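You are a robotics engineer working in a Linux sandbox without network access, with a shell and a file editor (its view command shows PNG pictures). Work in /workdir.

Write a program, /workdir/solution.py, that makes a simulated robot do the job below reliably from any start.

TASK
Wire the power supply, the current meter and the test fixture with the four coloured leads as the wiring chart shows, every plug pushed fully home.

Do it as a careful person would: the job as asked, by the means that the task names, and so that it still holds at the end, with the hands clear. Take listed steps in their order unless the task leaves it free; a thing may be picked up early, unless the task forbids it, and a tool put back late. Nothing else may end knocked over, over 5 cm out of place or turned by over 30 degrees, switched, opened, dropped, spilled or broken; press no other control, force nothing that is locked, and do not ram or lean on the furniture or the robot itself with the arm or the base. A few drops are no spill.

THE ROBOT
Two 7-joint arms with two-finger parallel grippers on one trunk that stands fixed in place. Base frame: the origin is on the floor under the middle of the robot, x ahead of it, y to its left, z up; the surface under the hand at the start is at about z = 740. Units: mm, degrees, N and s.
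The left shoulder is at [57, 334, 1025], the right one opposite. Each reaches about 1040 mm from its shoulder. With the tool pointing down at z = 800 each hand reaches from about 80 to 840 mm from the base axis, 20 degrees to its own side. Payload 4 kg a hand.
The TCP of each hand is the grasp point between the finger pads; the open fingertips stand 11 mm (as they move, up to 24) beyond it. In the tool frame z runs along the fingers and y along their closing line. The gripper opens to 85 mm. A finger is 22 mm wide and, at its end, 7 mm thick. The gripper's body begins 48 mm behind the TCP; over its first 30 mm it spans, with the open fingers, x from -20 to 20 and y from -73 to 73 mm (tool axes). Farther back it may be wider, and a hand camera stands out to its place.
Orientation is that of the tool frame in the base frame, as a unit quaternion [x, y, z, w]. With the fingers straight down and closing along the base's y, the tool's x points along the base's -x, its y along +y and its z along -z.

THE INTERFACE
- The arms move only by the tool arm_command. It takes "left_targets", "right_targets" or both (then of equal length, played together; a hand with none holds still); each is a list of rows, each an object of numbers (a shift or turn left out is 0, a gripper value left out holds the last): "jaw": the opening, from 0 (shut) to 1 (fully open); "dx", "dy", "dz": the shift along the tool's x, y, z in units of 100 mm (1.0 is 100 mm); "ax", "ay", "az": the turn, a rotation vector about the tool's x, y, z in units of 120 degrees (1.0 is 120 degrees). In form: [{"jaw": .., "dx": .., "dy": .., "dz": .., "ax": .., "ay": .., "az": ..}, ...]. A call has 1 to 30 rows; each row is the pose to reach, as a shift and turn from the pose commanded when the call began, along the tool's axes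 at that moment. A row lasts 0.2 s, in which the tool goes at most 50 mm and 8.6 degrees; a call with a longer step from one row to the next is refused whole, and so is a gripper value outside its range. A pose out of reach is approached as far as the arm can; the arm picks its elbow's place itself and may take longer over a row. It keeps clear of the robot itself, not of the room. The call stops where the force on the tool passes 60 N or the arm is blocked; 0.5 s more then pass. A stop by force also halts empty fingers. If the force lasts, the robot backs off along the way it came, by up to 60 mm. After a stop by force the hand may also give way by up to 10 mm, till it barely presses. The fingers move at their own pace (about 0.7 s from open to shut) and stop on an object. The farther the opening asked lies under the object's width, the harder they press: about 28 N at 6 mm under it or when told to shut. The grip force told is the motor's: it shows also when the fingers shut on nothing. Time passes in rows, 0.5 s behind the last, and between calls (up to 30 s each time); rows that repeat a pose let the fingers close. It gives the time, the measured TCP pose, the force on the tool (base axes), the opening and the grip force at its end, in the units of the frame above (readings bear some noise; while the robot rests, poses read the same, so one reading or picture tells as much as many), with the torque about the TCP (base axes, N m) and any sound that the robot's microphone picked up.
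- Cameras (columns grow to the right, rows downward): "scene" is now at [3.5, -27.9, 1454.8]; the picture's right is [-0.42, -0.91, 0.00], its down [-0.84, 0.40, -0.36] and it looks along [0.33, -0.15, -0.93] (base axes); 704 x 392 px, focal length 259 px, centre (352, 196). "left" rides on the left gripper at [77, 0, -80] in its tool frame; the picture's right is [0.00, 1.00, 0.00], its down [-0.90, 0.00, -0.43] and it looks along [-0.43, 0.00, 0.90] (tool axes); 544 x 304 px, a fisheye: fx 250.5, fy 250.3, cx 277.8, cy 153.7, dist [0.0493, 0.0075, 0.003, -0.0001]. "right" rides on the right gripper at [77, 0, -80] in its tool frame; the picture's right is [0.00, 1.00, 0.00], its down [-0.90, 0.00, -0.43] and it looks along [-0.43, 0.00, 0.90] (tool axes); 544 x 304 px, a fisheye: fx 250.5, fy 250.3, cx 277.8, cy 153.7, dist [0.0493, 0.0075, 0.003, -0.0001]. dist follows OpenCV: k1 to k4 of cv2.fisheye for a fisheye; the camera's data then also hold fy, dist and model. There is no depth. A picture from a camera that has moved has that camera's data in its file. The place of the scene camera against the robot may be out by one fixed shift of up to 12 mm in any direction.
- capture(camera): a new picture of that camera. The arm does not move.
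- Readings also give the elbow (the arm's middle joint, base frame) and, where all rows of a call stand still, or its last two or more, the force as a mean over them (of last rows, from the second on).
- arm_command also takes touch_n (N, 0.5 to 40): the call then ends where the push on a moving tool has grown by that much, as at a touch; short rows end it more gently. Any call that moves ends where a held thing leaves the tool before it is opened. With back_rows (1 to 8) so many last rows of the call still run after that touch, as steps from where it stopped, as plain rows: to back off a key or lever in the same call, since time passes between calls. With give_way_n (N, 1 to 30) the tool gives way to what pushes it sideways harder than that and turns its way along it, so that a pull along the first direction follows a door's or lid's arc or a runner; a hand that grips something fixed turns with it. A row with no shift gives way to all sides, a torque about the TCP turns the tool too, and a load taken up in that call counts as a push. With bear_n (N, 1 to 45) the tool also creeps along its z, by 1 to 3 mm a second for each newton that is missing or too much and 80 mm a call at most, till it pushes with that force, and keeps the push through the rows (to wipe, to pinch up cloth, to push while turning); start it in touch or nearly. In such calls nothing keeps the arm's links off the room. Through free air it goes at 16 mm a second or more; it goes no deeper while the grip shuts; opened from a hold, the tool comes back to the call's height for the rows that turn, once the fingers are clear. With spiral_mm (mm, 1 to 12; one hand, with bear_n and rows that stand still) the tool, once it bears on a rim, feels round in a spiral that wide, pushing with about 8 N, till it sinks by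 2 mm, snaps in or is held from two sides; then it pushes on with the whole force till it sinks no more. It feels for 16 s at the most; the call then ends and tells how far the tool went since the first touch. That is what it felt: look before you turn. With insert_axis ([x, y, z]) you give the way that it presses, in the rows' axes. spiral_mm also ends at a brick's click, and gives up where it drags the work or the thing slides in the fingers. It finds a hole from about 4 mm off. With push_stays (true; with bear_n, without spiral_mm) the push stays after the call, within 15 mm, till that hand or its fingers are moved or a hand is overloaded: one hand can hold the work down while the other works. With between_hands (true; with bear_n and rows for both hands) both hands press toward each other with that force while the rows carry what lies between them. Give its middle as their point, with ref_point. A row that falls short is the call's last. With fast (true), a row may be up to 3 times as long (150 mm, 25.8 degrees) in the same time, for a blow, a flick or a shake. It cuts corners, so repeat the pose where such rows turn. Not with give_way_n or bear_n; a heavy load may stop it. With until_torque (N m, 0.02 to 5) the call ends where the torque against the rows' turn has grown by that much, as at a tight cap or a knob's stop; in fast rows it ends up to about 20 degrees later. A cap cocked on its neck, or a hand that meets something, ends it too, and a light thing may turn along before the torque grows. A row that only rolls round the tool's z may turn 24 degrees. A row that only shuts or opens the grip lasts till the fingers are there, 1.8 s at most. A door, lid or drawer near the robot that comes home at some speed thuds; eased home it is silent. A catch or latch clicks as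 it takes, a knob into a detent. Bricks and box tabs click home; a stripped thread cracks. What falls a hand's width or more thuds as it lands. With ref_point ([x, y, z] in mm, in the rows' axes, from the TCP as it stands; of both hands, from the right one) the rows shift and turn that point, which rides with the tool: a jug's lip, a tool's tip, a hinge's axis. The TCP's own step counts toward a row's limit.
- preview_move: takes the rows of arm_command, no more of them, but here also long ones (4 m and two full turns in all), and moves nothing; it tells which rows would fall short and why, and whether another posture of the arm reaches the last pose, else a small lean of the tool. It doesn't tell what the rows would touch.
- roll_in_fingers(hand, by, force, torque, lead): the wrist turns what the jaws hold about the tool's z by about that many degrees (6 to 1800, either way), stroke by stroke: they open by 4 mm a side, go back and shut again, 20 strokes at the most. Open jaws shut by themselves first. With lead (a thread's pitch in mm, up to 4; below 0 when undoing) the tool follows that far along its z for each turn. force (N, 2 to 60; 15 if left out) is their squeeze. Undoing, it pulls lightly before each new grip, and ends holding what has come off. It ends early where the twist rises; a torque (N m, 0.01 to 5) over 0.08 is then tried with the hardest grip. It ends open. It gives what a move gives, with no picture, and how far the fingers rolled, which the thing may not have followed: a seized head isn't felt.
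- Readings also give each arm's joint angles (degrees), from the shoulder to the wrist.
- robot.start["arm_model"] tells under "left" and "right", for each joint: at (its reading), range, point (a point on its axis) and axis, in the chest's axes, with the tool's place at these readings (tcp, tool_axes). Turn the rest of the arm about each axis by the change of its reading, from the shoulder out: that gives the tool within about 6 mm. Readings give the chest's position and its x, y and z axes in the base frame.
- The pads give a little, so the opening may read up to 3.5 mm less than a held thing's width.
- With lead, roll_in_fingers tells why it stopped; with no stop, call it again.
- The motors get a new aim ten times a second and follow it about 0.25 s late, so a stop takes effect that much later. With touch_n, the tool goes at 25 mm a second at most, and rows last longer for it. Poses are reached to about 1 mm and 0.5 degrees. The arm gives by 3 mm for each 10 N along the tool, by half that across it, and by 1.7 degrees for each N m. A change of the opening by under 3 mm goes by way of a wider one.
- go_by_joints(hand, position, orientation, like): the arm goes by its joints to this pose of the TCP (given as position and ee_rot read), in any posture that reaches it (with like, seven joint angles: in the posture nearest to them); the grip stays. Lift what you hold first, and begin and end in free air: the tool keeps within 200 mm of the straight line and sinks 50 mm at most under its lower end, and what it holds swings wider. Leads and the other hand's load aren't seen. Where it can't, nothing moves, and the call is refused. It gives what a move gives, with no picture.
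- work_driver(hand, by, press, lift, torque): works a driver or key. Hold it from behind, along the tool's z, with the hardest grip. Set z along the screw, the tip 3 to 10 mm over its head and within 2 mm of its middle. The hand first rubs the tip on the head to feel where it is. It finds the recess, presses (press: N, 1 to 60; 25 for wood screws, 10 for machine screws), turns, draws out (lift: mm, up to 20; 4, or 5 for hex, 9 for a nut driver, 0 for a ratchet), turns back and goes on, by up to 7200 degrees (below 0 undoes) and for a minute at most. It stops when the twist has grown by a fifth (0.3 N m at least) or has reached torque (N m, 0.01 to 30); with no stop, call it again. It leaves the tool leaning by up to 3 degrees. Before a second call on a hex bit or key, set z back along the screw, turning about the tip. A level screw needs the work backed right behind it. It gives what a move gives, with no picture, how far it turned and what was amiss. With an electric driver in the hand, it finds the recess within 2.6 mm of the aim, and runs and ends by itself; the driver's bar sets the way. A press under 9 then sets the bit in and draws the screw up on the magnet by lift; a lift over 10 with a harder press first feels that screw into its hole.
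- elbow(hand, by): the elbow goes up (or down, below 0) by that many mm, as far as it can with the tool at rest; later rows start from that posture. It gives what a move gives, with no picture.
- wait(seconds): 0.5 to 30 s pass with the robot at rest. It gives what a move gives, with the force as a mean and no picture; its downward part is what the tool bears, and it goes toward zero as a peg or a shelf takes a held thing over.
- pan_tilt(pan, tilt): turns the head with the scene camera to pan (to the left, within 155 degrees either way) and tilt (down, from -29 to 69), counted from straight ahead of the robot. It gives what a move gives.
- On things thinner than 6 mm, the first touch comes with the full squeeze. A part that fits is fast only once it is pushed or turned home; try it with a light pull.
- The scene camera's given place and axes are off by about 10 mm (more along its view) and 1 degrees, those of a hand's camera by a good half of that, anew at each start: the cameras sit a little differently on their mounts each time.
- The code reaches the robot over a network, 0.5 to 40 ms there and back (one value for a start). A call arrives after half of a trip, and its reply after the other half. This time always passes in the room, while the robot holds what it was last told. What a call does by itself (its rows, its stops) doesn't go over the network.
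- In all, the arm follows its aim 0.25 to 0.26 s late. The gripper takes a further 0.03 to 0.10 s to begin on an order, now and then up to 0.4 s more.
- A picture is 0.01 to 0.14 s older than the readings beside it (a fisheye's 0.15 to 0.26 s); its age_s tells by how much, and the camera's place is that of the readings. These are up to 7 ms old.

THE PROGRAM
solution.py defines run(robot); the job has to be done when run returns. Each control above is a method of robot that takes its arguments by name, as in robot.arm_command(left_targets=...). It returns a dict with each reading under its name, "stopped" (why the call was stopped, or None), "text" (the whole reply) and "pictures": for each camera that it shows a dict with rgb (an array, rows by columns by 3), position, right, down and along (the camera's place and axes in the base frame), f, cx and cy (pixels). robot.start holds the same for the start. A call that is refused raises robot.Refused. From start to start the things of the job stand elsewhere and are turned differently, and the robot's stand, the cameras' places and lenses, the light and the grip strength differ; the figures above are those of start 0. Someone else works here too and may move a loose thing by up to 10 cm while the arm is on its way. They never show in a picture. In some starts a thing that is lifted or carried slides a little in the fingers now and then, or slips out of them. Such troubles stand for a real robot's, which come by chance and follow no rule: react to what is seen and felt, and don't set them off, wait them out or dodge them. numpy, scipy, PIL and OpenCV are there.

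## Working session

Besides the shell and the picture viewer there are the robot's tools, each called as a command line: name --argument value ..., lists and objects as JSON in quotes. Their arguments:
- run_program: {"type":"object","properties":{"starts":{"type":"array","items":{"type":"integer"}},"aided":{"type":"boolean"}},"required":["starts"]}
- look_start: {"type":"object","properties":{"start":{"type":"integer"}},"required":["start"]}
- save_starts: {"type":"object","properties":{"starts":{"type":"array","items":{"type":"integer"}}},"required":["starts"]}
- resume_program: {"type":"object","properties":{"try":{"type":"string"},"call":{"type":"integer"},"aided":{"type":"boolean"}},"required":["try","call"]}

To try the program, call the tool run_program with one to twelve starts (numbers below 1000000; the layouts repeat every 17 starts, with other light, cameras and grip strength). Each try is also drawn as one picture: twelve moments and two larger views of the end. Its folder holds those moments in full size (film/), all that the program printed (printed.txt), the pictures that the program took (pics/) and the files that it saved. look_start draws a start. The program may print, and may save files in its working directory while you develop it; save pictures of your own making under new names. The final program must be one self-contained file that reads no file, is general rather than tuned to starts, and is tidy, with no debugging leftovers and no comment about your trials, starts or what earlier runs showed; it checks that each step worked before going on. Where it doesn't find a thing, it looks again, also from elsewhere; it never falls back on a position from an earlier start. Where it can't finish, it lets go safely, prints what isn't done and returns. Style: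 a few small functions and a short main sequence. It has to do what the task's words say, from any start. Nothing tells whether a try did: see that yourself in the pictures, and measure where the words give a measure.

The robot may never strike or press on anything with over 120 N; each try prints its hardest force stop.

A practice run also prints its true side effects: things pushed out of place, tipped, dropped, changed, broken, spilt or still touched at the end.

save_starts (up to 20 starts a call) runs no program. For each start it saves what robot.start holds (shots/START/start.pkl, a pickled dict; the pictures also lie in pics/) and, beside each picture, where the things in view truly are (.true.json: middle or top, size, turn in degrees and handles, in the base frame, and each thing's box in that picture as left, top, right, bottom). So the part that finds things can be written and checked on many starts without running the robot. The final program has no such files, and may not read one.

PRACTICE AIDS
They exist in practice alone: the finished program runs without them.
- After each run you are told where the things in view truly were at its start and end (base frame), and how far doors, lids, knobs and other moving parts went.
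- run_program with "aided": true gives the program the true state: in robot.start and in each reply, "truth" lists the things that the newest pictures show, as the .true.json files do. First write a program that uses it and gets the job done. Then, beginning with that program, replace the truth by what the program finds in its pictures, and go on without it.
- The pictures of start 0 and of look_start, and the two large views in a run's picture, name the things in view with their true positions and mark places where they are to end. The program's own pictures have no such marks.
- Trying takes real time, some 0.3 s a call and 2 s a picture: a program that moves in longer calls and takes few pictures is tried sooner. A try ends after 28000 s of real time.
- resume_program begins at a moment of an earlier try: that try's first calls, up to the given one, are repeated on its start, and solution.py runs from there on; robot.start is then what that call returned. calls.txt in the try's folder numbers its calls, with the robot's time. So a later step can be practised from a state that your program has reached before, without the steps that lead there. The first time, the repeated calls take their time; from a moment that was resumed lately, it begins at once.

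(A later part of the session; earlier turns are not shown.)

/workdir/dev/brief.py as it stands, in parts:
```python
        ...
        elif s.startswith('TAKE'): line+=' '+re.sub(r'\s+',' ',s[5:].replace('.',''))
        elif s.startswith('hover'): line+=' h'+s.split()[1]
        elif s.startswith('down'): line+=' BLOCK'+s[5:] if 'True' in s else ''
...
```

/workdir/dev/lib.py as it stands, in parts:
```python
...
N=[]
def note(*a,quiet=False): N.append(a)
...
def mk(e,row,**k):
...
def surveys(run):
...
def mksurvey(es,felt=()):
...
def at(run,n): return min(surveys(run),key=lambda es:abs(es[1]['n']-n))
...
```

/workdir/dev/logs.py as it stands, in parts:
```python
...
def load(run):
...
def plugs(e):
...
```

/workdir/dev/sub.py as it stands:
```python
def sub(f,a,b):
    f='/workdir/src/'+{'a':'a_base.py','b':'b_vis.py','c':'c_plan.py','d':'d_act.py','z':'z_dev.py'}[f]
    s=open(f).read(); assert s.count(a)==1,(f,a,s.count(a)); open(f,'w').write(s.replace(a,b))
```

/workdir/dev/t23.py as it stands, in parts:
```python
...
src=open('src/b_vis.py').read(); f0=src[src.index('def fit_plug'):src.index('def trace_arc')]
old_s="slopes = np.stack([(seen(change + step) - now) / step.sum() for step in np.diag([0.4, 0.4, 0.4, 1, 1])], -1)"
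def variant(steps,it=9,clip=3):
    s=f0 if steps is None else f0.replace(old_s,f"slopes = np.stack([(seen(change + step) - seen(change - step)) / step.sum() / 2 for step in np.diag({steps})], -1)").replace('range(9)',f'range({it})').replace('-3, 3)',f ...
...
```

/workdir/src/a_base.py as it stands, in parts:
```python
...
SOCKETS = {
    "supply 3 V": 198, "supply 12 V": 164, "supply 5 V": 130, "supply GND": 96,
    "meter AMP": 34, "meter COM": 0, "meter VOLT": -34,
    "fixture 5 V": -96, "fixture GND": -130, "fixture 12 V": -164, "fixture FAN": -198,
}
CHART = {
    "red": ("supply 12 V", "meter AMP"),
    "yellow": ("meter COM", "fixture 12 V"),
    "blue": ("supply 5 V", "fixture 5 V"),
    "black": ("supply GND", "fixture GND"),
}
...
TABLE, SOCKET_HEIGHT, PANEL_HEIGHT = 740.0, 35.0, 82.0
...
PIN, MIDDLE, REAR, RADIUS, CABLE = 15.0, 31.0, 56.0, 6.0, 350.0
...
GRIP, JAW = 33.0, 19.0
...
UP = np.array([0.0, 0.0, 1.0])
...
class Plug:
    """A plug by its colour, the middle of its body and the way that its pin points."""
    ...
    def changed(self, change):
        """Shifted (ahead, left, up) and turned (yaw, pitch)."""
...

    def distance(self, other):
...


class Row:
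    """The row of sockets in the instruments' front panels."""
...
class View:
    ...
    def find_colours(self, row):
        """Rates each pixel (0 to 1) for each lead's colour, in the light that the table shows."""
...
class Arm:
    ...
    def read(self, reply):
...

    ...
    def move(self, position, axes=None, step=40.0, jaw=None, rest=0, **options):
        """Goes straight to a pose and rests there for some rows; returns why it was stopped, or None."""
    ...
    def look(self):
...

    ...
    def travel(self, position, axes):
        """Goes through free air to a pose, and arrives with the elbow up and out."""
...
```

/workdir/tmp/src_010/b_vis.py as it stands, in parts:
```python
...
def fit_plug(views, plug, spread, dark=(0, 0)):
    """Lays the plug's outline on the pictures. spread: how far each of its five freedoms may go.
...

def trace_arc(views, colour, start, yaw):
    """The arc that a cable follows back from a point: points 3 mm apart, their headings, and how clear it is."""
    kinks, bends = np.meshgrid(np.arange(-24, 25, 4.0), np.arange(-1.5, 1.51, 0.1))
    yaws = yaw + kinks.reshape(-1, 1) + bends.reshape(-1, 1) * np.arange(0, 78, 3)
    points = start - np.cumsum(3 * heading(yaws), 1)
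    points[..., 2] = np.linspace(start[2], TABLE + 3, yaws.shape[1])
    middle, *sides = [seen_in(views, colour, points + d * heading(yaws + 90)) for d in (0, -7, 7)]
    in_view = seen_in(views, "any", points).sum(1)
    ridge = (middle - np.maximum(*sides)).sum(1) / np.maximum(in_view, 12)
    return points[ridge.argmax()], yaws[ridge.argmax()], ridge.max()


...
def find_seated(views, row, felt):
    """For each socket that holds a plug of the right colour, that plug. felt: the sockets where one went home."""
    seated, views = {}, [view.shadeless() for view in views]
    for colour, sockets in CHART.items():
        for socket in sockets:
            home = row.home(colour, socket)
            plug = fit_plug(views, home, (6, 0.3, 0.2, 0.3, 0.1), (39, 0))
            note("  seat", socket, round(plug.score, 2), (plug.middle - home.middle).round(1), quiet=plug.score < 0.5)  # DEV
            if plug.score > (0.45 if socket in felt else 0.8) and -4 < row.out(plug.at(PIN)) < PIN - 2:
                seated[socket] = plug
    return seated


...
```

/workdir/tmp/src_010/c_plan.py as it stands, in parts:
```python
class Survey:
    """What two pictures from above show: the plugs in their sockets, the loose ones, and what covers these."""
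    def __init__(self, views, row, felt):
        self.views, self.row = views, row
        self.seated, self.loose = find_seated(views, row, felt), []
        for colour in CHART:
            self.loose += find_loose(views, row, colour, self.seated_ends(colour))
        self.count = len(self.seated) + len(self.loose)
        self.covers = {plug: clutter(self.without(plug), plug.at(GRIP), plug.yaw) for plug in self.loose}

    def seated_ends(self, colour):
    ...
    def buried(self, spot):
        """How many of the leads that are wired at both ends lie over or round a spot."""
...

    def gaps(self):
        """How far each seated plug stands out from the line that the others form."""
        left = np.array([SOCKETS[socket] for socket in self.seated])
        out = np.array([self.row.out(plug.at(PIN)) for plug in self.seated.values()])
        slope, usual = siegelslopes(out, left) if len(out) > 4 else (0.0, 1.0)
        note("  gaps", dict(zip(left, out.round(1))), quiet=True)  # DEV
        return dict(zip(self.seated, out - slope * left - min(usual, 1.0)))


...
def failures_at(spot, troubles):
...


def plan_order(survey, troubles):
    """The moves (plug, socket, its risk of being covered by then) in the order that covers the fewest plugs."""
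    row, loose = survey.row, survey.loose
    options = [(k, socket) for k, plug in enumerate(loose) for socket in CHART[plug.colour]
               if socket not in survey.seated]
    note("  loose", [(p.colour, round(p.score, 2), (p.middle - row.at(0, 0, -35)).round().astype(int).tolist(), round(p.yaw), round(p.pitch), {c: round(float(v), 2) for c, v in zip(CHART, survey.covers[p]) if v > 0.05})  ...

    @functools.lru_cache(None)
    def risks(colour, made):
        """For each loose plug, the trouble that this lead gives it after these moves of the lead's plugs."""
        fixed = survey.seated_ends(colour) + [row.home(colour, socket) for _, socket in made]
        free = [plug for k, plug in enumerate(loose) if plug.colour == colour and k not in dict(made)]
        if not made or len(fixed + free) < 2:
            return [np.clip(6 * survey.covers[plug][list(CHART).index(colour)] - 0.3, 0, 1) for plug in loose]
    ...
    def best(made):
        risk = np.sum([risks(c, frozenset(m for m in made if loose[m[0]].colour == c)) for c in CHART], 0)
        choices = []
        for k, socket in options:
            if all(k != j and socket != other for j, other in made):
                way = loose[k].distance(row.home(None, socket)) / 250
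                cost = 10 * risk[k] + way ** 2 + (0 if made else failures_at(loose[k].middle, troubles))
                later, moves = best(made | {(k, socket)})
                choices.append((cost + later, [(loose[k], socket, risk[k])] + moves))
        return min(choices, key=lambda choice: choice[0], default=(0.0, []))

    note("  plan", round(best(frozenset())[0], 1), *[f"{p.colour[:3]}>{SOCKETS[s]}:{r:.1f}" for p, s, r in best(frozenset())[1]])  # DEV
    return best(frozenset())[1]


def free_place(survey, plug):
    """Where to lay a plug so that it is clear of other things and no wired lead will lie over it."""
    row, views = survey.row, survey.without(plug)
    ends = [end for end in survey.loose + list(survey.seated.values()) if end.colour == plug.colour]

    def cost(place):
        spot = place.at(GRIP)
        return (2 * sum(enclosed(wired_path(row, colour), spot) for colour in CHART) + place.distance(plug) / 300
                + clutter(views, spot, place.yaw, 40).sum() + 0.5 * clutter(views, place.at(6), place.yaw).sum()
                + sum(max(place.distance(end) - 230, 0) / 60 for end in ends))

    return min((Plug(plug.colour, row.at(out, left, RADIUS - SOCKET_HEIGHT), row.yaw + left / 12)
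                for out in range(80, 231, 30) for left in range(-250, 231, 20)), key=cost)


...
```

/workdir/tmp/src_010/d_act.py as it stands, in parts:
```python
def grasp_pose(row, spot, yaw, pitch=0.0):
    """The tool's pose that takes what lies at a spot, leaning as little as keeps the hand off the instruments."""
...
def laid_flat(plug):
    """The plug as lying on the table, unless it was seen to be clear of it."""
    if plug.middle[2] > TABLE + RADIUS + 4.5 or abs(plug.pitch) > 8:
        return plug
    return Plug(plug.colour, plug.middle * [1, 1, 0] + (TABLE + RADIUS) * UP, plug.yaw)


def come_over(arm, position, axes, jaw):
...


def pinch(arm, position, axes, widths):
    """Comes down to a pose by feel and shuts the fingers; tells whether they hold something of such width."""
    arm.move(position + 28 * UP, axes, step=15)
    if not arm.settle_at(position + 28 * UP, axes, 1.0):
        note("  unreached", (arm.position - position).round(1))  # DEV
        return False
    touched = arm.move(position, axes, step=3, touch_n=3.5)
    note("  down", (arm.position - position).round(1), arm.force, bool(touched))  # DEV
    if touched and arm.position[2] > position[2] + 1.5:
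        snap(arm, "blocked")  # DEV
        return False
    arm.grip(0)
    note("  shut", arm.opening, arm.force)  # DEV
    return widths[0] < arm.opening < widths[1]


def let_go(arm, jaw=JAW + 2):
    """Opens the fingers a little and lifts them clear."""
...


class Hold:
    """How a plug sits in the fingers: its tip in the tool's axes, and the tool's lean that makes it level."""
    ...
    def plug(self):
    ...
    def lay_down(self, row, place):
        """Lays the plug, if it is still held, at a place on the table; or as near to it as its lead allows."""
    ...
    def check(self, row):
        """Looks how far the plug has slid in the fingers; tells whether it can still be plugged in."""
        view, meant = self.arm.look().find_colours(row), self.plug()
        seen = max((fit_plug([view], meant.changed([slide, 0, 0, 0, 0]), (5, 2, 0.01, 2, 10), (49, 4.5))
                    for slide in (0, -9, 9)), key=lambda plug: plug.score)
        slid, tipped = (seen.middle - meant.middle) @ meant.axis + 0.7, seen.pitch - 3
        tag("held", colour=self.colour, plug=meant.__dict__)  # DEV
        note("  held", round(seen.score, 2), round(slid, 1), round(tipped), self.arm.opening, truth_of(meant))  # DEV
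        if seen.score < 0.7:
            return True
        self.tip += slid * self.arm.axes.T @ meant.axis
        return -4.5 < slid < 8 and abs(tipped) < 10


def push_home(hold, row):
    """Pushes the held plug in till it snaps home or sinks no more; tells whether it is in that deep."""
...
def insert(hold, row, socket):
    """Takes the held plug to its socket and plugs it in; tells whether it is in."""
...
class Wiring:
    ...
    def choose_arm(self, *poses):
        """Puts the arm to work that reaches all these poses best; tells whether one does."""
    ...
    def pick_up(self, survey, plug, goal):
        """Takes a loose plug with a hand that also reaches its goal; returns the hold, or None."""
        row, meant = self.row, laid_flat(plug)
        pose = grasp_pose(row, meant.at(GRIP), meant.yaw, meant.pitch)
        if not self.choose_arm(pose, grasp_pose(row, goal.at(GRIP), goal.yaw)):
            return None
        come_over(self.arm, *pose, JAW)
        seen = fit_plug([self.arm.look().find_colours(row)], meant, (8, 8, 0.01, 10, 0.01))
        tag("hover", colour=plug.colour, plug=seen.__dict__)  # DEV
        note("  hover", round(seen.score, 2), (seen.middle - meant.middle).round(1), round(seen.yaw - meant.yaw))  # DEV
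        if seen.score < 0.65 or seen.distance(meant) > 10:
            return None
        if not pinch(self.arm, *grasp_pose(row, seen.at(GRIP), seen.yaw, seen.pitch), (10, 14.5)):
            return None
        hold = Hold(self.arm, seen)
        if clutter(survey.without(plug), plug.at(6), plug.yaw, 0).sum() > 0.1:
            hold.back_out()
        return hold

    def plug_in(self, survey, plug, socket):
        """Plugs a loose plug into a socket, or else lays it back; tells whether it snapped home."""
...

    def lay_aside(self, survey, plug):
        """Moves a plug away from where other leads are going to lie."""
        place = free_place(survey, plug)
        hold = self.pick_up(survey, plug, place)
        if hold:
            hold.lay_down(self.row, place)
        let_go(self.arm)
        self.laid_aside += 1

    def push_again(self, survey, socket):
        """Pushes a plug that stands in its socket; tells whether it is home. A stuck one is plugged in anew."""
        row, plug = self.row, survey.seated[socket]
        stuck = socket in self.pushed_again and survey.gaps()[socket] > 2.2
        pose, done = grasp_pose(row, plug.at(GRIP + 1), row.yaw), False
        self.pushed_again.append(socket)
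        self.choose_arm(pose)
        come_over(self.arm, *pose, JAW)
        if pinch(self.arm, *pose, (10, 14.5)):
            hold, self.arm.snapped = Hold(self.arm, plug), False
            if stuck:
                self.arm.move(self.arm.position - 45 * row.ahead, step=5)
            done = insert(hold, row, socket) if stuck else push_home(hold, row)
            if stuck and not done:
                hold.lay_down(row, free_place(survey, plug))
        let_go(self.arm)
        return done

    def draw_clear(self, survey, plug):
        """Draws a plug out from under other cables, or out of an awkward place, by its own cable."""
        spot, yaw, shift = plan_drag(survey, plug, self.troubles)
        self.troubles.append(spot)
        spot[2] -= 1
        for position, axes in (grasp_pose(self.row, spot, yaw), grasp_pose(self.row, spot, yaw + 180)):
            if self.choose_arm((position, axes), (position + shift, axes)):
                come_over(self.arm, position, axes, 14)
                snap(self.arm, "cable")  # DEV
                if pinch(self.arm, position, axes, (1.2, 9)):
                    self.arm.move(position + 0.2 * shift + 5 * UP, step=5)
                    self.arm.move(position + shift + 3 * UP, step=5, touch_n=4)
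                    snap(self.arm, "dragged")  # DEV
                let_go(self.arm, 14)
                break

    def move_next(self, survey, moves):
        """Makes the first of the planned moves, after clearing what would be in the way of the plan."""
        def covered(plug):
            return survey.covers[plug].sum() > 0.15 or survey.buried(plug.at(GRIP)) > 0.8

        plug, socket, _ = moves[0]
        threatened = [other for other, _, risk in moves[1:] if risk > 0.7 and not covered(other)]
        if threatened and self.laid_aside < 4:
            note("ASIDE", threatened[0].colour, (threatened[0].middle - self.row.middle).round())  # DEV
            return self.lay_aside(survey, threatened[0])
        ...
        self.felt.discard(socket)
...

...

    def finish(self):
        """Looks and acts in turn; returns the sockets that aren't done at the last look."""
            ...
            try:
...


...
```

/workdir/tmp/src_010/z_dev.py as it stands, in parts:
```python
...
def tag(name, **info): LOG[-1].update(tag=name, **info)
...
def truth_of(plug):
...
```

```bash
cd /workdir && cat > dev/e1.py <<'E'
exec(open('dev/sub.py').read())
sub('b','''        slopes = np.stack([(seen(change + step) - now) / step.sum() for step in np.diag([0.4, 0.4, 0.4, 1, 1])], -1)
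''','''        slopes = np.stack([(seen(change + step) - seen(change - step)) / (2 * step.sum())
                           for step in np.diag([1.5, 0.5, 0.7, 2, 4])], -1)
''')
sub('b','''def trace_arc(''','''def fit_sliding(views, plug, slides, spread, dark):
    """The best fit of a plug that may have slid along its axis."""
    fits = [fit_plug(views, plug.changed([slide, 0, 0, 0, 0]), spread, dark) for slide in slides]
    return max(fits, key=lambda fit: fit.score)


def trace_arc(''')
sub('b','''fit_plug(views, home, (6, 0.3, 0.2, 0.3, 0.1), (39, 0))''','''fit_sliding(views, home, (0, -4, -8), (6, 0.3, 0.2, 0.3, 0.1), (39, 0))''')
sub('d','''        seen = max((fit_plug([view], meant.changed([slide, 0, 0, 0, 0]), (5, 2, 0.01, 2, 10), (49, 4.5))
                    for slide in (0, -9, 9)), key=lambda plug: plug.score)
''','''        seen = fit_sliding([view], meant, (0, -9, 9), (5, 2, 0.01, 2, 10), (49, 4.5))
''')
sub('d','''    if plug.middle[2] > TABLE + RADIUS + 4.5 or abs(plug.pitch) > 8:''','''    if plug.middle[2] > TABLE + RADIUS + 2.5 or abs(plug.pitch) > 3.5:''')
sub('d','''def pinch(arm,''','''def look_closely(arm, row, plug, position, axes):
    """Looks at a loose plug from beside and from over its grasp pose; returns it as seen, or None."""
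    aside = 90 * plug.across * np.sign(plug.across @ (arm.chest + [0, arm.sign * 330, 0] - position))
    high = position * [1, 1, 0] + aside + (TABLE + 170) * UP
    arm.travel(high, axes)
    arm.move(high, axes, jaw=JAW, rest=2)
    views = [arm.look().find_colours(row)]
    tag("aside", colour=plug.colour, plug=plug.__dict__)  # DEV
    arm.move(high - aside, axes)
    arm.move(position + 55 * UP, axes, step=25, rest=2)
    views.append(arm.look().find_colours(row))
    both = fit_plug(views, plug, (8, 8, 5, 10, 15))
    seen = fit_plug(views[1:], laid_flat(both), (8, 8, 0.01, 10, 0.01))
    tag("hover", colour=plug.colour, plug=seen.__dict__)  # DEV
    note("  hover", round(seen.score, 2), round(both.score, 2), f"z{both.middle[2] - TABLE:.1f}/{both.pitch:.0f}", (seen.middle - plug.middle).round(1), round(seen.yaw - plug.yaw), truth_of(seen))  # DEV
    return seen if seen.score > 0.65 and seen.distance(plug) < 10 else None


def pinch(arm,''')
sub('d','''        row, meant = self.row, laid_flat(plug)
        pose = grasp_pose(row, meant.at(GRIP), meant.yaw, meant.pitch)
''','''        row, pose = self.row, grasp_pose(self.row, plug.at(GRIP), plug.yaw, plug.pitch)
''')
s=open('src/d_act.py').read(); a=s.index("        come_over(self.arm, *pose, JAW)\n        seen = fit_plug"); b=s.index("        if not pinch(self.arm, *grasp_pose(row, seen")
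s=s[:a]+"        seen = look_closely(self.arm, row, plug, *pose)\n"+s[b:]; open('src/d_act.py','w').write(s)
sub('d','''        if not pinch(self.arm, *grasp_pose(row, seen''','''        if not seen or not pinch(self.arm, *grasp_pose(row, seen''')
E
python3 dev/e1.py; cat > dev/t25.py <<'E'
exec(open('dev/lib.py').read())
R='009_start34 009_start35 009_start36 009_start37 009_start38 009_start39 009_start40 009_start41 010_start42 008_start26 008_start27 008_start28 009_start29 009_start30 008_start31 005_start15 009_start33'.split()
import pickle,os
if not os.path.exists('tmp/first.pkl'):
    out=[]
    for r in R:
        s=mksurvey(surveys(r)[0]); out.append(([(p.colour,p.middle,p.yaw,p.pitch) for p in s.loose],[s.covers[p] for p in s.loose]))
    pickle.dump(out,open('tmp/first.pkl','wb'))
F=pickle.load(open('tmp/first.pkl','rb'))
for k,r in enumerate(R):
    if len(sys.argv)>1 and str(k) not in sys.argv[1:]: continue
    es=surveys(r)[0]; row=Row(es[0]['row'][:3],es[0]['row'][3]); s=Survey.__new__(Survey); s.row=row; s.views=[mk(e,row) for e in es]; s.seated={}; s.loose=[Plug(*p) for p in F[k][0]]; s.covers=dict(zip(s.loose,F[k][1]))
    M=plan_order(s,[]); L=lambda p:(p.middle-row.middle)@row.left
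    X=[c[:3] for c in CHART if len([1 for p,_,_ in M if p.colour==c])==2 and np.prod(np.diff([(L(p),SOCKETS[so]) for p,so,_ in M if p.colour==c],axis=0))<0]
    T=[p for p,_,r in M[1:] if r>.7]; st=''
    if T: q=free_place(s,T[0]); st='stage %s (%.0f,%.0f)->(%.0f,%.0f)'%(T[0].colour,row.out(T[0].middle),L(T[0]),row.out(q.middle),L(q))
    print(k,N[-1][1] if N[-1][0]=='  plan' else [n for n in N if n[0]=='  plan'][-1][1],' '.join(f"{p.colour[:3]}{L(p):.0f}>{SOCKETS[so]}"+(f":{r:.1f}" if r>.15 else '') for p,so,r in M),'X',*X,st,[n[1:] for n in N[-1:] if n[0]=='  place'] or '')
E
python3 dev/t25.py
```

```text
Traceback (most recent call last):
  File "/workdir/dev/t25.py", line 12, in <module>
    es=surveys(r)[0]; row=Row(es[0]['row'][:3],es[0]['row'][3]); s=Survey.__new__(Survey); s.row=row; s.views=[mk(e,row) for e in es]; s.seated={}; s.loose=[Plug(*p) for p in F[k][0]]; s.covers=dict(zip(s.loose,F[k][1]))
                                                                                                                                                                               ~~~~^^^
TypeError: 'Survey' object is not subscriptable
```

```bash
cd /workdir && python3 - <<'E'
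s=open('dev/t25.py').read()
s=s.replace("F=pickle.load(open('tmp/first.pkl','rb'))","FF=pickle.load(open('tmp/first.pkl','rb'))").replace("F[k]","FF[k]").replace("FFF","FF")
open('dev/t25.py','w').write(s)
E
grep -n "pkl\|FF" dev/t25.py | cut -c1-80; ls -la tmp/first.pkl; python3 -c "
import pickle; print(type(pickle.load(open('tmp/first.pkl','rb'))))" 2>&1 | tail -1; rm tmp/first.pkl; python3 dev/t25.py
```

```text
4:if not os.path.exists('tmp/first.pkl'):
8:    pickle.dump(out,open('tmp/first.pkl','wb'))
9:FF=pickle.load(open('tmp/first.pkl','rb'))
12:    es=surveys(r)[0]; row=Row(es[0]['row'][:3],es[0]['row'][3]); s=Survey.__n
-rw-r--r-- 1 agent agent 44963 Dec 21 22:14 tmp/first.pkl
AttributeError: Can't get attribute 'Survey' on <module '__main__' (<class '_frozen_importlib.BuiltinImporter'>)>
0 23.1 yel-86>-164 blu130>130 red91>164 red14>34 bla-17>96 bla-87>-130 yel-149>0:1.8 blu205>-96 X yel blu stage yellow (64,-149)->(80,-210) 
1 25.9 yel-144>-164 bla52>-130 red11>34 blu125>-96 red90>164 blu48>130:2.0 bla-16>96 yel-212>0 X yel blu bla stage blue (63,48)->(110,210) 
2 11.8 bla56>-130 blu144>130 red99>164:0.2 red22>34 bla-21>96 yel-84>0:0.5 yel-162>-164 blu219>-96 X blu bla  
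3 4.1 blu148>130 red91>164 red15>34 yel-166>-164 bla-29>96 bla-106>-130 yel-245>0 blu223>-96 X yel blu  
4 5.5 red148>34 blu151>130 red71>164 bla-33>96 bla-102>-130 yel-167>0 yel-222>-164 blu224>-96 X red blu  
5 5.0 bla5>-130 blu129>130 red81>164 red3>34 bla-72>96 yel-179>0 yel-255>-164 blu207>-96 X blu bla  
6 4.8 blu131>130 red81>164 red4>34 yel-172>-164 bla-26>96 bla-104>-130 yel-250>0 blu205>-96 X yel blu  
7 9.4 yel-160>-164 blu155>130 red107>164:0.5 red31>34 bla-94>-130 bla-22>96 yel-230>0 blu229>-96 X yel blu  
8 30.8 yel-128>-164 bla-19>-130:0.5 blu131>130 red71>164 red5>34 yel-53>0 bla-97>96:2.2 blu209>-96 X blu bla stage black (60,-97)->(80,-210) 
9 8.0 yel-136>-164 bla34>-130 blu139>130 red87>34 bla-37>96 yel-70>0:0.3 blu209>-96 red160>164 X blu bla  
10 10.6 yel-127>-164 bla35>-130 red171>34 blu133>130:0.3 red95>164:0.2 bla-40>96 yel-204>0 blu209>-96 X red yel blu bla  
11 6.0 yel-148>-164 bla50>-130 blu166>130 red94>164 red17>34 bla-21>96 yel-223>0 blu242>-96 X yel blu bla  
12 5.5 blu130>130 red88>164 red10>34 bla-101>-130 bla-28>96 yel-165>0 yel-242>-164 blu205>-96 X blu  
13 5.1 blu168>130 red90>164 red24>34 bla-29>96 bla-100>-130 yel-144>0 yel-215>-164 blu241>-96 X blu  
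14 5.2 blu123>130 red83>164 red6>34 yel-158>-164 bla-26>96 bla-104>-130 yel-236>0 blu201>-96 X yel blu  
15 4.5 blu131>130 red82>164 red4>34 bla-30>96 bla-108>-130 yel-151>0 yel-229>-164 blu209>-96 X blu  
16 5.1 bla30>-130 blu143>130 red85>164 red12>34 bla-45>96 yel-175>0 yel-249>-164 blu218>-96 X blu bla  
```

```bash
cd /workdir && cat > dev/e2.py <<'E'
exec(open('dev/sub.py').read())
sub('c','''    def gaps(self):''','''    def covered(self, plug):
        return self.covers[plug].sum() > 0.15 or self.buried(plug.at(GRIP)) > 0.8

    def moved(self, plug, place):
        """This survey as it would be with a loose plug laid at a free place."""
        survey = copy.copy(self)
        survey.loose = [place if other is plug else other for other in self.loose]
        survey.covers = {**self.covers, place: np.zeros(len(CHART))}
        return survey

    def gaps(self):''')
sub('c','''    """The moves (plug, socket, its risk of being covered by then) in the order that covers the fewest plugs."""''','''    """The order of moves (plug, socket) that lays the fewest cables over loose plugs: its cost, and the moves."""''')
sub('c','''[(loose[k], socket, risk[k])] + moves''','''[(loose[k], socket)] + moves''')
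s=open('src/c_plan.py').read()
a=s.index('    note("  loose"'); b=s.index('\n',a)+1; loose=s[a:b]; s=s[:a]+s[b:]
a=s.index('    note("  plan"'); b=s.index('\n',a)+1; s=s[:a]+s[b:]
s=s.replace("    return best(frozenset())[1]","    return best(frozenset())")
s=s.replace("for plug in self.loose}\n","for plug in self.loose}\n"+"    "+loose.replace('in loose','in self.loose').replace('survey.','self.'),1)
open('src/c_plan.py','w').write(s)
sub('c','''    """Where to lay a plug so that it is clear of other things and no wired lead will lie over it."""''','''    """Where to lay a plug, clear of other things and of the leads' final paths: how bad it is, and the place."""''')
sub('c','''        spot = place.at(GRIP)
''','''        spot = place.at(GRIP)
        passed = sum(((other.middle - plug.middle) @ row.left) * ((other.middle - place.middle) @ row.left) < 0
                     for other in survey.loose)
''')
sub('c','''+ sum(max(place.distance(end) - 230, 0) / 60 for end in ends))''','''+ sum(max(place.distance(end) - 230, 0) / 60 for end in ends) + 0.25 * passed)''')
sub('c','''    return min((Plug(plug.colour, row.at(out, left, RADIUS - SOCKET_HEIGHT), row.yaw + left / 12)
                for out in range(80, 231, 30) for left in range(-250, 231, 20)), key=cost)
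''','''    place = min((Plug(plug.colour, row.at(out, left, RADIUS - SOCKET_HEIGHT), row.yaw + left / 12)
                 for out in range(80, 231, 30) for left in range(-250, 231, 20)), key=cost)
    return cost(place), place


def plan_aside(survey, troubles, cost):
    """A plug and a place for it that make the wiring cheaper than cost, or None."""
    best = None
    for plug in survey.loose:
        if cost > 8 and not survey.covered(plug):
            bad, place = free_place(survey, plug)
            total = 5 + 5 * bad + plan_order(survey.moved(plug, place), troubles)[0]
            note("  place", plug.colour, (plug.middle - survey.row.middle).round(), (place.middle - survey.row.middle).round(), round(bad, 1), round(total, 1), quiet=True)  # DEV
            if total < cost:
                cost, best = total, (plug, place)
    return best
''')
E
python3 dev/e2.py; python3 - <<'E'
s=open('/workdir/dev/t25.py').read()
s=s[:s.index("    M=plan_order")]+'''    t=time.time(); c,M=plan_order(s,[]); L=lambda p:(p.middle-row.middle)@row.left; N.clear(); A=plan_aside(s,[],c)
    print(k,round(c,1),' '.join(f"{p.colour[:3]}{L(p):.0f}>{SOCKETS[so]}" for p,so in M),'%.0fs'%(time.time()-t))
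    if A:
        c,M=plan_order(s.moved(*A),[]); print('   stage %s (%.0f,%.0f)->(%.0f,%.0f)'%(A[0].colour,row.out(A[0].middle),L(A[0]),row.out(A[1].middle),L(A[1])),round(c,1),' '.join(f"{p.colour[:3]}{L(p):.0f}>{SOCKETS[so]}" for p,so in M)); print('   ',[n[-2:] for n in N])
'''
open('/workdir/dev/t25.py','w').write(s)
E
python3 dev/t25.py 0 1 2 7 8 10
```

```text
0 23.1 yel-86>-164 blu130>130 red91>164 red14>34 bla-17>96 bla-87>-130 yel-149>0 blu205>-96 20s
   stage black (174,-87)->(230,-110) 5.9 blu130>130 red91>164 red14>34 bla-17>96 yel-86>0 yel-149>-164 bla-110>-130 blu205>-96
    [(0.7, 31.8), (0.8, 31.1), (0.7, 17.6), (0.3, 12.5), (0.4, 29.3), (0.1, 28.0), (0.2, 12.1), (0.3, 12.9)]
1 25.9 yel-144>-164 bla52>-130 red11>34 blu125>-96 red90>164 blu48>130 bla-16>96 yel-212>0 22s
   stage blue (91,125)->(110,210) 6.2 yel-144>-164 bla52>-130 blu48>130 red90>164 red11>34 bla-16>96 yel-212>0 blu210>-96
    [(1.2, 23.1), (0.7, 14.5), (0.5, 33.3), (0.0, 31.1), (0.3, 12.8), (1.3, 17.9), (0.6, 34.1), (0.1, 31.5)]
2 11.8 bla56>-130 blu144>130 red99>164 red22>34 bla-21>96 yel-84>0 yel-162>-164 blu219>-96 23s
7 9.4 yel-160>-164 blu155>130 red107>164 red31>34 bla-94>-130 bla-22>96 yel-230>0 blu229>-96 16s
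8 30.8 yel-128>-164 bla-19>-130 blu131>130 red71>164 red5>34 yel-53>0 bla-97>96 blu209>-96 17s
   stage yellow (62,-128)->(80,-210) 9.7 yel-53>-164 bla-19>-130 blu131>130 red71>164 red5>34 bla-97>96 yel-210>0 blu209>-96
    [(0.8, 40.3), (1.1, 20.0), (0.3, 16.4), (0.6, 39.3), (0.1, 36.1), (0.7, 18.5), (0.6, 18.4)]
10 10.6 yel-127>-164 bla35>-130 red171>34 blu133>130 red95>164 bla-40>96 yel-204>0 blu209>-96 15s
```

```bash
cd /workdir && cat > dev/e3.py <<'E'
exec(open('dev/sub.py').read())
sub('c','''+ sum(max(place.distance(end) - 230, 0) / 60 for end in ends) + 0.25 * passed)''','''+ sum(max(place.distance(end) - 230, 0) / 60 for end in ends) + 0.25 * passed
                + max((plug.middle - place.middle) @ plug.axis, 0) / 150)''')
s=open('src/d_act.py').read()
a=s.index("    def move_next("); b=s.index("    def finish(")
s=s[:a]+'''    def take_on(self, survey, plug, socket):
        """Plugs a plug in, or first draws it clear if it is covered. After two failures it tries the other way."""
        note("TAKE", plug.colour, (plug.middle - self.row.middle).round(), round(plug.yaw), socket)  # DEV
        self.felt.discard(socket)
        if survey.covered(plug) != (failures_at(plug.middle, self.troubles) % 3 == 2):
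            self.draw_clear(survey, plug)
        elif self.plug_in(survey, plug, socket):
            self.felt.add(socket)
        if socket not in self.felt:
            note("  FAILED")  # DEV
            self.troubles.append(plug.middle)

    def step(self, survey, doubtful):
        """Does the next thing that a survey shows to be needed."""
        cost, moves = plan_order(survey, self.troubles)
        note("  plan", round(cost, 1), *[f"{p.colour[:3]}>{SOCKETS[s]}" for p, s in moves])  # DEV
        aside = self.laid_aside < 4 and plan_aside(survey, self.troubles, cost)
        if aside:
            self.lay_aside(survey, *aside)
        elif moves:
            self.take_on(survey, *moves[0])
        elif doubtful:
            self.push_again(survey, min(doubtful, key=self.pushed_again.count))

'''+s[b:]
open('src/d_act.py','w').write(s)
sub('d','''    def lay_aside(self, survey, plug):
        """Moves a plug away from where other leads are going to lie."""
        place = free_place(survey, plug)
''','''    def lay_aside(self, survey, plug, place):
        """Moves a plug away from where other leads are going to lie."""
        note("ASIDE", plug.colour, (plug.middle - self.row.middle).round(), (place.middle - self.row.middle).round())  # DEV
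''')
s=open('src/d_act.py').read()
a=s.index("    def push_again("); b=s.index("    def draw_clear(")
s=s[:a]+'''    def push_again(self, survey, socket):
        """Pushes on a plug that stands in its socket; one that stayed out after that is plugged in anew."""
        row, plug = self.row, survey.seated[socket]
        stuck = socket in self.pushed_again and survey.gaps()[socket] > 2.2
        pose = grasp_pose(row, plug.at(GRIP + 1), row.yaw)
        note("AGAIN", socket, stuck)  # DEV
        self.pushed_again.append(socket)
        self.choose_arm(pose)
        come_over(self.arm, *pose, JAW)
        if pinch(self.arm, *pose, (10, 14.5)):
            hold, self.arm.snapped = Hold(self.arm, plug), False
            self.felt.discard(socket)
            if stuck:
                self.arm.move(self.arm.position - 45 * row.ahead, step=5)
            if insert(hold, row, socket) if stuck else push_home(hold, row):
                self.felt.add(socket)
            elif stuck:
                hold.lay_down(row, free_place(survey, plug)[1])
        let_go(self.arm)

'''+s[b:]
open('src/d_act.py','w').write(s)
s=open('dev/brief.py').read()
s=s.replace("line+=' h'+s.split()[1]","""
            m=s.split(); line+=f' h{m[1]} {m[3]}'; t=re.search(r"array\\((.*?)\\), (-?\\d+), (\\d+)",s)
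            if t and (max(map(abs,eval(t[1])))>1.5 or abs(int(t[3])-90)>2): line+=f'T{t[1]}{t[3]}'.replace(' ','')""")
open('dev/brief.py','w').write(s)
E
python3 dev/e3.py; python3 dev/t25.py 0 8 | cut -c1-200; python3 build.py snaps
```

```text
0 23.1 yel-86>-164 blu130>130 red91>164 red14>34 bla-17>96 bla-87>-130 yel-149>0 blu205>-96 19s
   stage black (174,-87)->(230,-130) 6.4 blu130>130 red91>164 red14>34 bla-17>96 yel-86>0 yel-149>-164 blu205>-96 bla-130>-130
    [(1.5, 36.2), (1.7, 35.3), (0.9, 18.9), (0.6, 14.1), (0.8, 31.7), (0.1, 28.0), (0.5, 13.7), (0.7, 14.8)]
8 30.8 yel-128>-164 bla-19>-130 blu131>130 red71>164 red5>34 yel-53>0 bla-97>96 blu209>-96 17s
   stage yellow (62,-128)->(80,-210) 9.7 yel-53>-164 bla-19>-130 blu131>130 red71>164 red5>34 bla-97>96 yel-210>0 blu209>-96
    [(1.3, 43.0), (1.4, 21.5), (0.4, 16.7), (1.2, 42.4), (0.1, 36.1), (0.8, 18.9), (1.5, 22.0)]
1044 lines
```

run_program --starts '[52,42,51]' --aided true

```text
start 52: the program ran to its end; ended at 855 s after 380 calls; force stops 0; side effects: none; picture: runs/012_start52/film.png
truly, at the start (base frame, mm): blue lead middle [419.0, 115.0, 744.0]; blue plug middle [522.0, 190.0, 746.0], turned -74.0 degrees; blue plug middle [550.0, 114.0, 746.0], turned -75.0 degrees; red lead middle [400.0, 116.0, 743.0]; red plug middle [526.0, 153.0, 746.0], turned -86.0 degrees; red plug middle [521.0, 73.0, 746.0], turned -94.0 degrees; black lead middle [308.0, 99.0, 740.0]; black plug middle [443.0, 114.0, 746.0], turned -96.0 degrees; black plug middle [415.0, 45.0, 746.0], turned -96.0 degrees; yellow lead middle [416.0, -59.0, 742.0]; yellow plug middle [542.0, -86.0, 746.0], turned -120.0 degrees; yellow plug middle [504.0, -153.0, 746.0], turned -120.0 degrees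; remote middle [600.0, -237.0, 748.0], turned -4.0 degrees; cartridge middle [590.0, -330.0, 748.0], turned -86.0 degrees; brown mailer left inner wall middle [464.0, -332.0, 741.0], turned to 0.0 degrees (shut 90.0, open 0.0); brown mailer left wall top middle [464.0, -364.0, 741.0], turned to 0.0 degrees (shut 90.0, open 0.0)
truly, at the end (base frame, mm): blue lead middle [496.0, 92.0, 764.0]; blue plug middle [597.0, -33.0, 776.0], turned -90.0 degrees; blue plug middle [597.0, 193.0, 776.0], turned -90.0 degrees; red lead middle [492.0, 121.0, 761.0]; red plug middle [597.0, 227.0, 776.0], turned -89.0 degrees; red plug middle [597.0, 97.0, 776.0], turned -90.0 degrees; black lead middle [493.0, 51.0, 763.0]; black plug middle [597.0, -67.0, 776.0], turned -90.0 degrees; black plug middle [597.0, 159.0, 776.0], turned 89.0 degrees; yellow lead middle [501.0, -20.0, 762.0]; yellow plug middle [597.0, -101.0, 776.0], turned -90.0 degrees; yellow plug middle [597.0, 63.0, 776.0], turned -90.0 degrees; processor middle [406.0, 414.0, 761.0], turned -90.0 degrees; clock cell middle [458.0, 416.0, 758.0], turned -90.0 degrees; thumb nut middle [398.0, 360.0, 764.0], turned -90.0 degrees; thumb nut middle [444.0, 360.0, 764.0], turned -90.0 degrees
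truly, parts that move: brown mailer left inner wall turns from 90 (shut) to 0 (open) degrees: 0 at the start, 0 to 0 on the way, 0 at the end; brown mailer left wall top turns from 90 (shut) to 0 (open) degrees: 0 at the start, 0 to 0 on the way, 0 at the end; brown mailer front wall turns from 90 (shut) to 0 (open) degrees: 0 at the start, 0 to 0 on the way, 0 at the end; brown mailer left front ear turns from 90 (shut) to 0 (open) degrees: -0 at the start, -0 to -0 on the way, -0 at the end; brown mailer left outer wall turns from 90 (shut) to 0 (open) degrees: -0 at the start, -0 to -0 on the way, -0 at the end
All four leads are plugged in as the chart shows.

start 42: the program ran to its end; ended at 1346 s after 600 calls; force stops 0; side effects: none; picture: runs/012_start42/film.png
truly, at the start (base frame, mm): blue lead middle [343.0, 136.0, 744.0]; blue plug middle [466.0, 172.0, 746.0], turned -89.0 degrees; blue plug middle [466.0, 94.0, 746.0], turned -92.0 degrees; red lead middle [340.0, 63.0, 742.0]; red plug middle [465.0, 30.0, 746.0], turned -122.0 degrees; red plug middle [423.0, -36.0, 746.0], turned -122.0 degrees; black lead middle [383.0, -87.0, 743.0]; black plug middle [508.0, -56.0, 746.0], turned -94.0 degrees; black plug middle [503.0, -134.0, 746.0], turned -94.0 degrees; yellow lead middle [390.0, -119.0, 742.0]; yellow plug middle [524.0, -89.0, 746.0], turned -89.0 degrees; yellow plug middle [501.0, -166.0, 746.0], turned -95.0 degrees; flash module middle [454.0, 290.0, 767.0], turned -90.0 degrees; thumb nut middle [394.0, 260.0, 764.0], turned -90.0 degrees; large heat sink middle [555.0, 285.0, 755.0], turned -90.0 degrees; thumb nut middle [348.0, 260.0, 764.0], turned -90.0 degrees
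truly, at the end (base frame, mm): blue lead middle [447.0, -15.0, 767.0]; blue plug middle [547.0, -133.0, 776.0], turned -90.0 degrees; blue plug middle [547.0, 93.0, 776.0], turned -90.0 degrees; red lead middle [443.0, 60.0, 759.0]; red plug middle [547.0, -3.0, 776.0], turned -90.0 degrees; red plug middle [547.0, 127.0, 776.0], turned -90.0 degrees; black lead middle [439.0, -54.0, 757.0]; black plug middle [547.0, 59.0, 776.0], turned -90.0 degrees; black plug middle [547.0, -167.0, 776.0], turned -90.0 degrees; yellow lead middle [450.0, -119.0, 763.0]; yellow plug middle [547.0, -201.0, 776.0], turned -90.0 degrees; yellow plug middle [547.0, -37.0, 776.0], turned -90.0 degrees; brown mailer left wall top middle [414.0, -464.0, 741.0], turned to 0.0 degrees (shut 90.0, open 0.0); brown mailer left outer wall middle [414.0, -497.0, 741.0], turned to -0.0 degrees (shut 90.0, open 0.0); mainboard middle [485.0, 465.0, 762.0], turned -90.0 degrees; brown mailer left inner wall middle [414.0, -432.0, 741.0], turned to 0.0 degrees (shut 90.0, open 0.0)
truly, parts that move: brown mailer left inner wall turns from 90 (shut) to 0 (open) degrees: 0 at the start, 0 to 0 on the way, 0 at the end; brown mailer left wall top turns from 90 (shut) to 0 (open) degrees: 0 at the start, 0 to 0 on the way, 0 at the end; brown mailer left outer wall turns from 90 (shut) to 0 (open) degrees: -0 at the start, -0 to -0 on the way, -0 at the end; brown mailer left back ear turns from 90 (shut) to 0 (open) degrees: 0 at the start, 0 to 0 on the way, 0 at the end
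All four leads are plugged in as the chart shows.

start 51: the program ran to its end; ended at 696 s after 335 calls; force stops 0; side effects: none; picture: runs/012_start51/film.png
truly, at the start (base frame, mm): blue lead middle [294.0, 209.0, 742.0]; blue plug middle [423.0, 216.0, 746.0], turned -104.0 degrees; blue plug middle [403.0, 140.0, 746.0], turned -104.0 degrees; red lead middle [324.0, 88.0, 742.0]; red plug middle [453.0, 102.0, 746.0], turned -101.0 degrees; red plug middle [437.0, 26.0, 746.0], turned -101.0 degrees; black lead middle [246.0, 11.0, 742.0]; black plug middle [373.0, -8.0, 746.0], turned -116.0 degrees; black plug middle [339.0, -78.0, 746.0], turned -116.0 degrees; yellow lead middle [327.0, -172.0, 742.0]; yellow plug middle [402.0, -68.0, 746.0], turned -53.0 degrees; yellow plug middle [449.0, -130.0, 746.0], turned -53.0 degrees; large heat sink middle [505.0, 335.0, 755.0], turned -90.0 degrees; flash module middle [404.0, 340.0, 767.0], turned -90.0 degrees; thumb nut middle [344.0, 310.0, 764.0], turned -90.0 degrees; clock cell middle [358.0, 366.0, 758.0], turned -90.0 degrees
truly, at the end (base frame, mm): blue lead middle [394.0, 36.0, 765.0]; blue plug middle [497.0, -83.0, 776.0], turned -90.0 degrees; blue plug middle [497.0, 143.0, 776.0], turned -90.0 degrees; red lead middle [391.0, 75.0, 760.0]; red plug middle [497.0, 177.0, 776.0], turned -90.0 degrees; red plug middle [497.0, 47.0, 776.0], turned -90.0 degrees; black lead middle [388.0, -3.0, 761.0]; black plug middle [497.0, 109.0, 776.0], turned -90.0 degrees; black plug middle [497.0, -117.0, 776.0], turned -90.0 degrees; yellow lead middle [381.0, -68.0, 757.0]; yellow plug middle [497.0, 13.0, 776.0], turned -90.0 degrees; yellow plug middle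 [498.0, -151.0, 776.0], turned -90.0 degrees; mainboard middle [435.0, 515.0, 762.0], turned -90.0 degrees; brown mailer left back ear middle [446.0, -456.0, 741.0], turned to 0.0 degrees (shut 90.0, open 0.0); brown mailer left outer wall middle [364.0, -447.0, 741.0], turned to -0.0 degrees (shut 90.0, open 0.0); flash module middle [404.0, 340.0, 767.0], turned -90.0 degrees
truly, parts that move: brown mailer left inner wall turns from 90 (shut) to 0 (open) degrees: 0 at the start, 0 to 0 on the way, 0 at the end; brown mailer left back ear turns from 90 (shut) to 0 (open) degrees: 0 at the start, 0 to 0 on the way, 0 at the end; brown mailer left outer wall turns from 90 (shut) to 0 (open) degrees: -0 at the start, -0 to -0 on the way, -0 at the end; brown mailer left wall top turns from 90 (shut) to 0 (open) degrees: 0 at the start, 0 to 0 on the way, 0 at the end; brown mailer back wall turns from 90 (shut) to 0 (open) degrees: -0 at the start, -0 to -0 on the way, -0 at the end
All four leads are plugged in as the chart shows.
```

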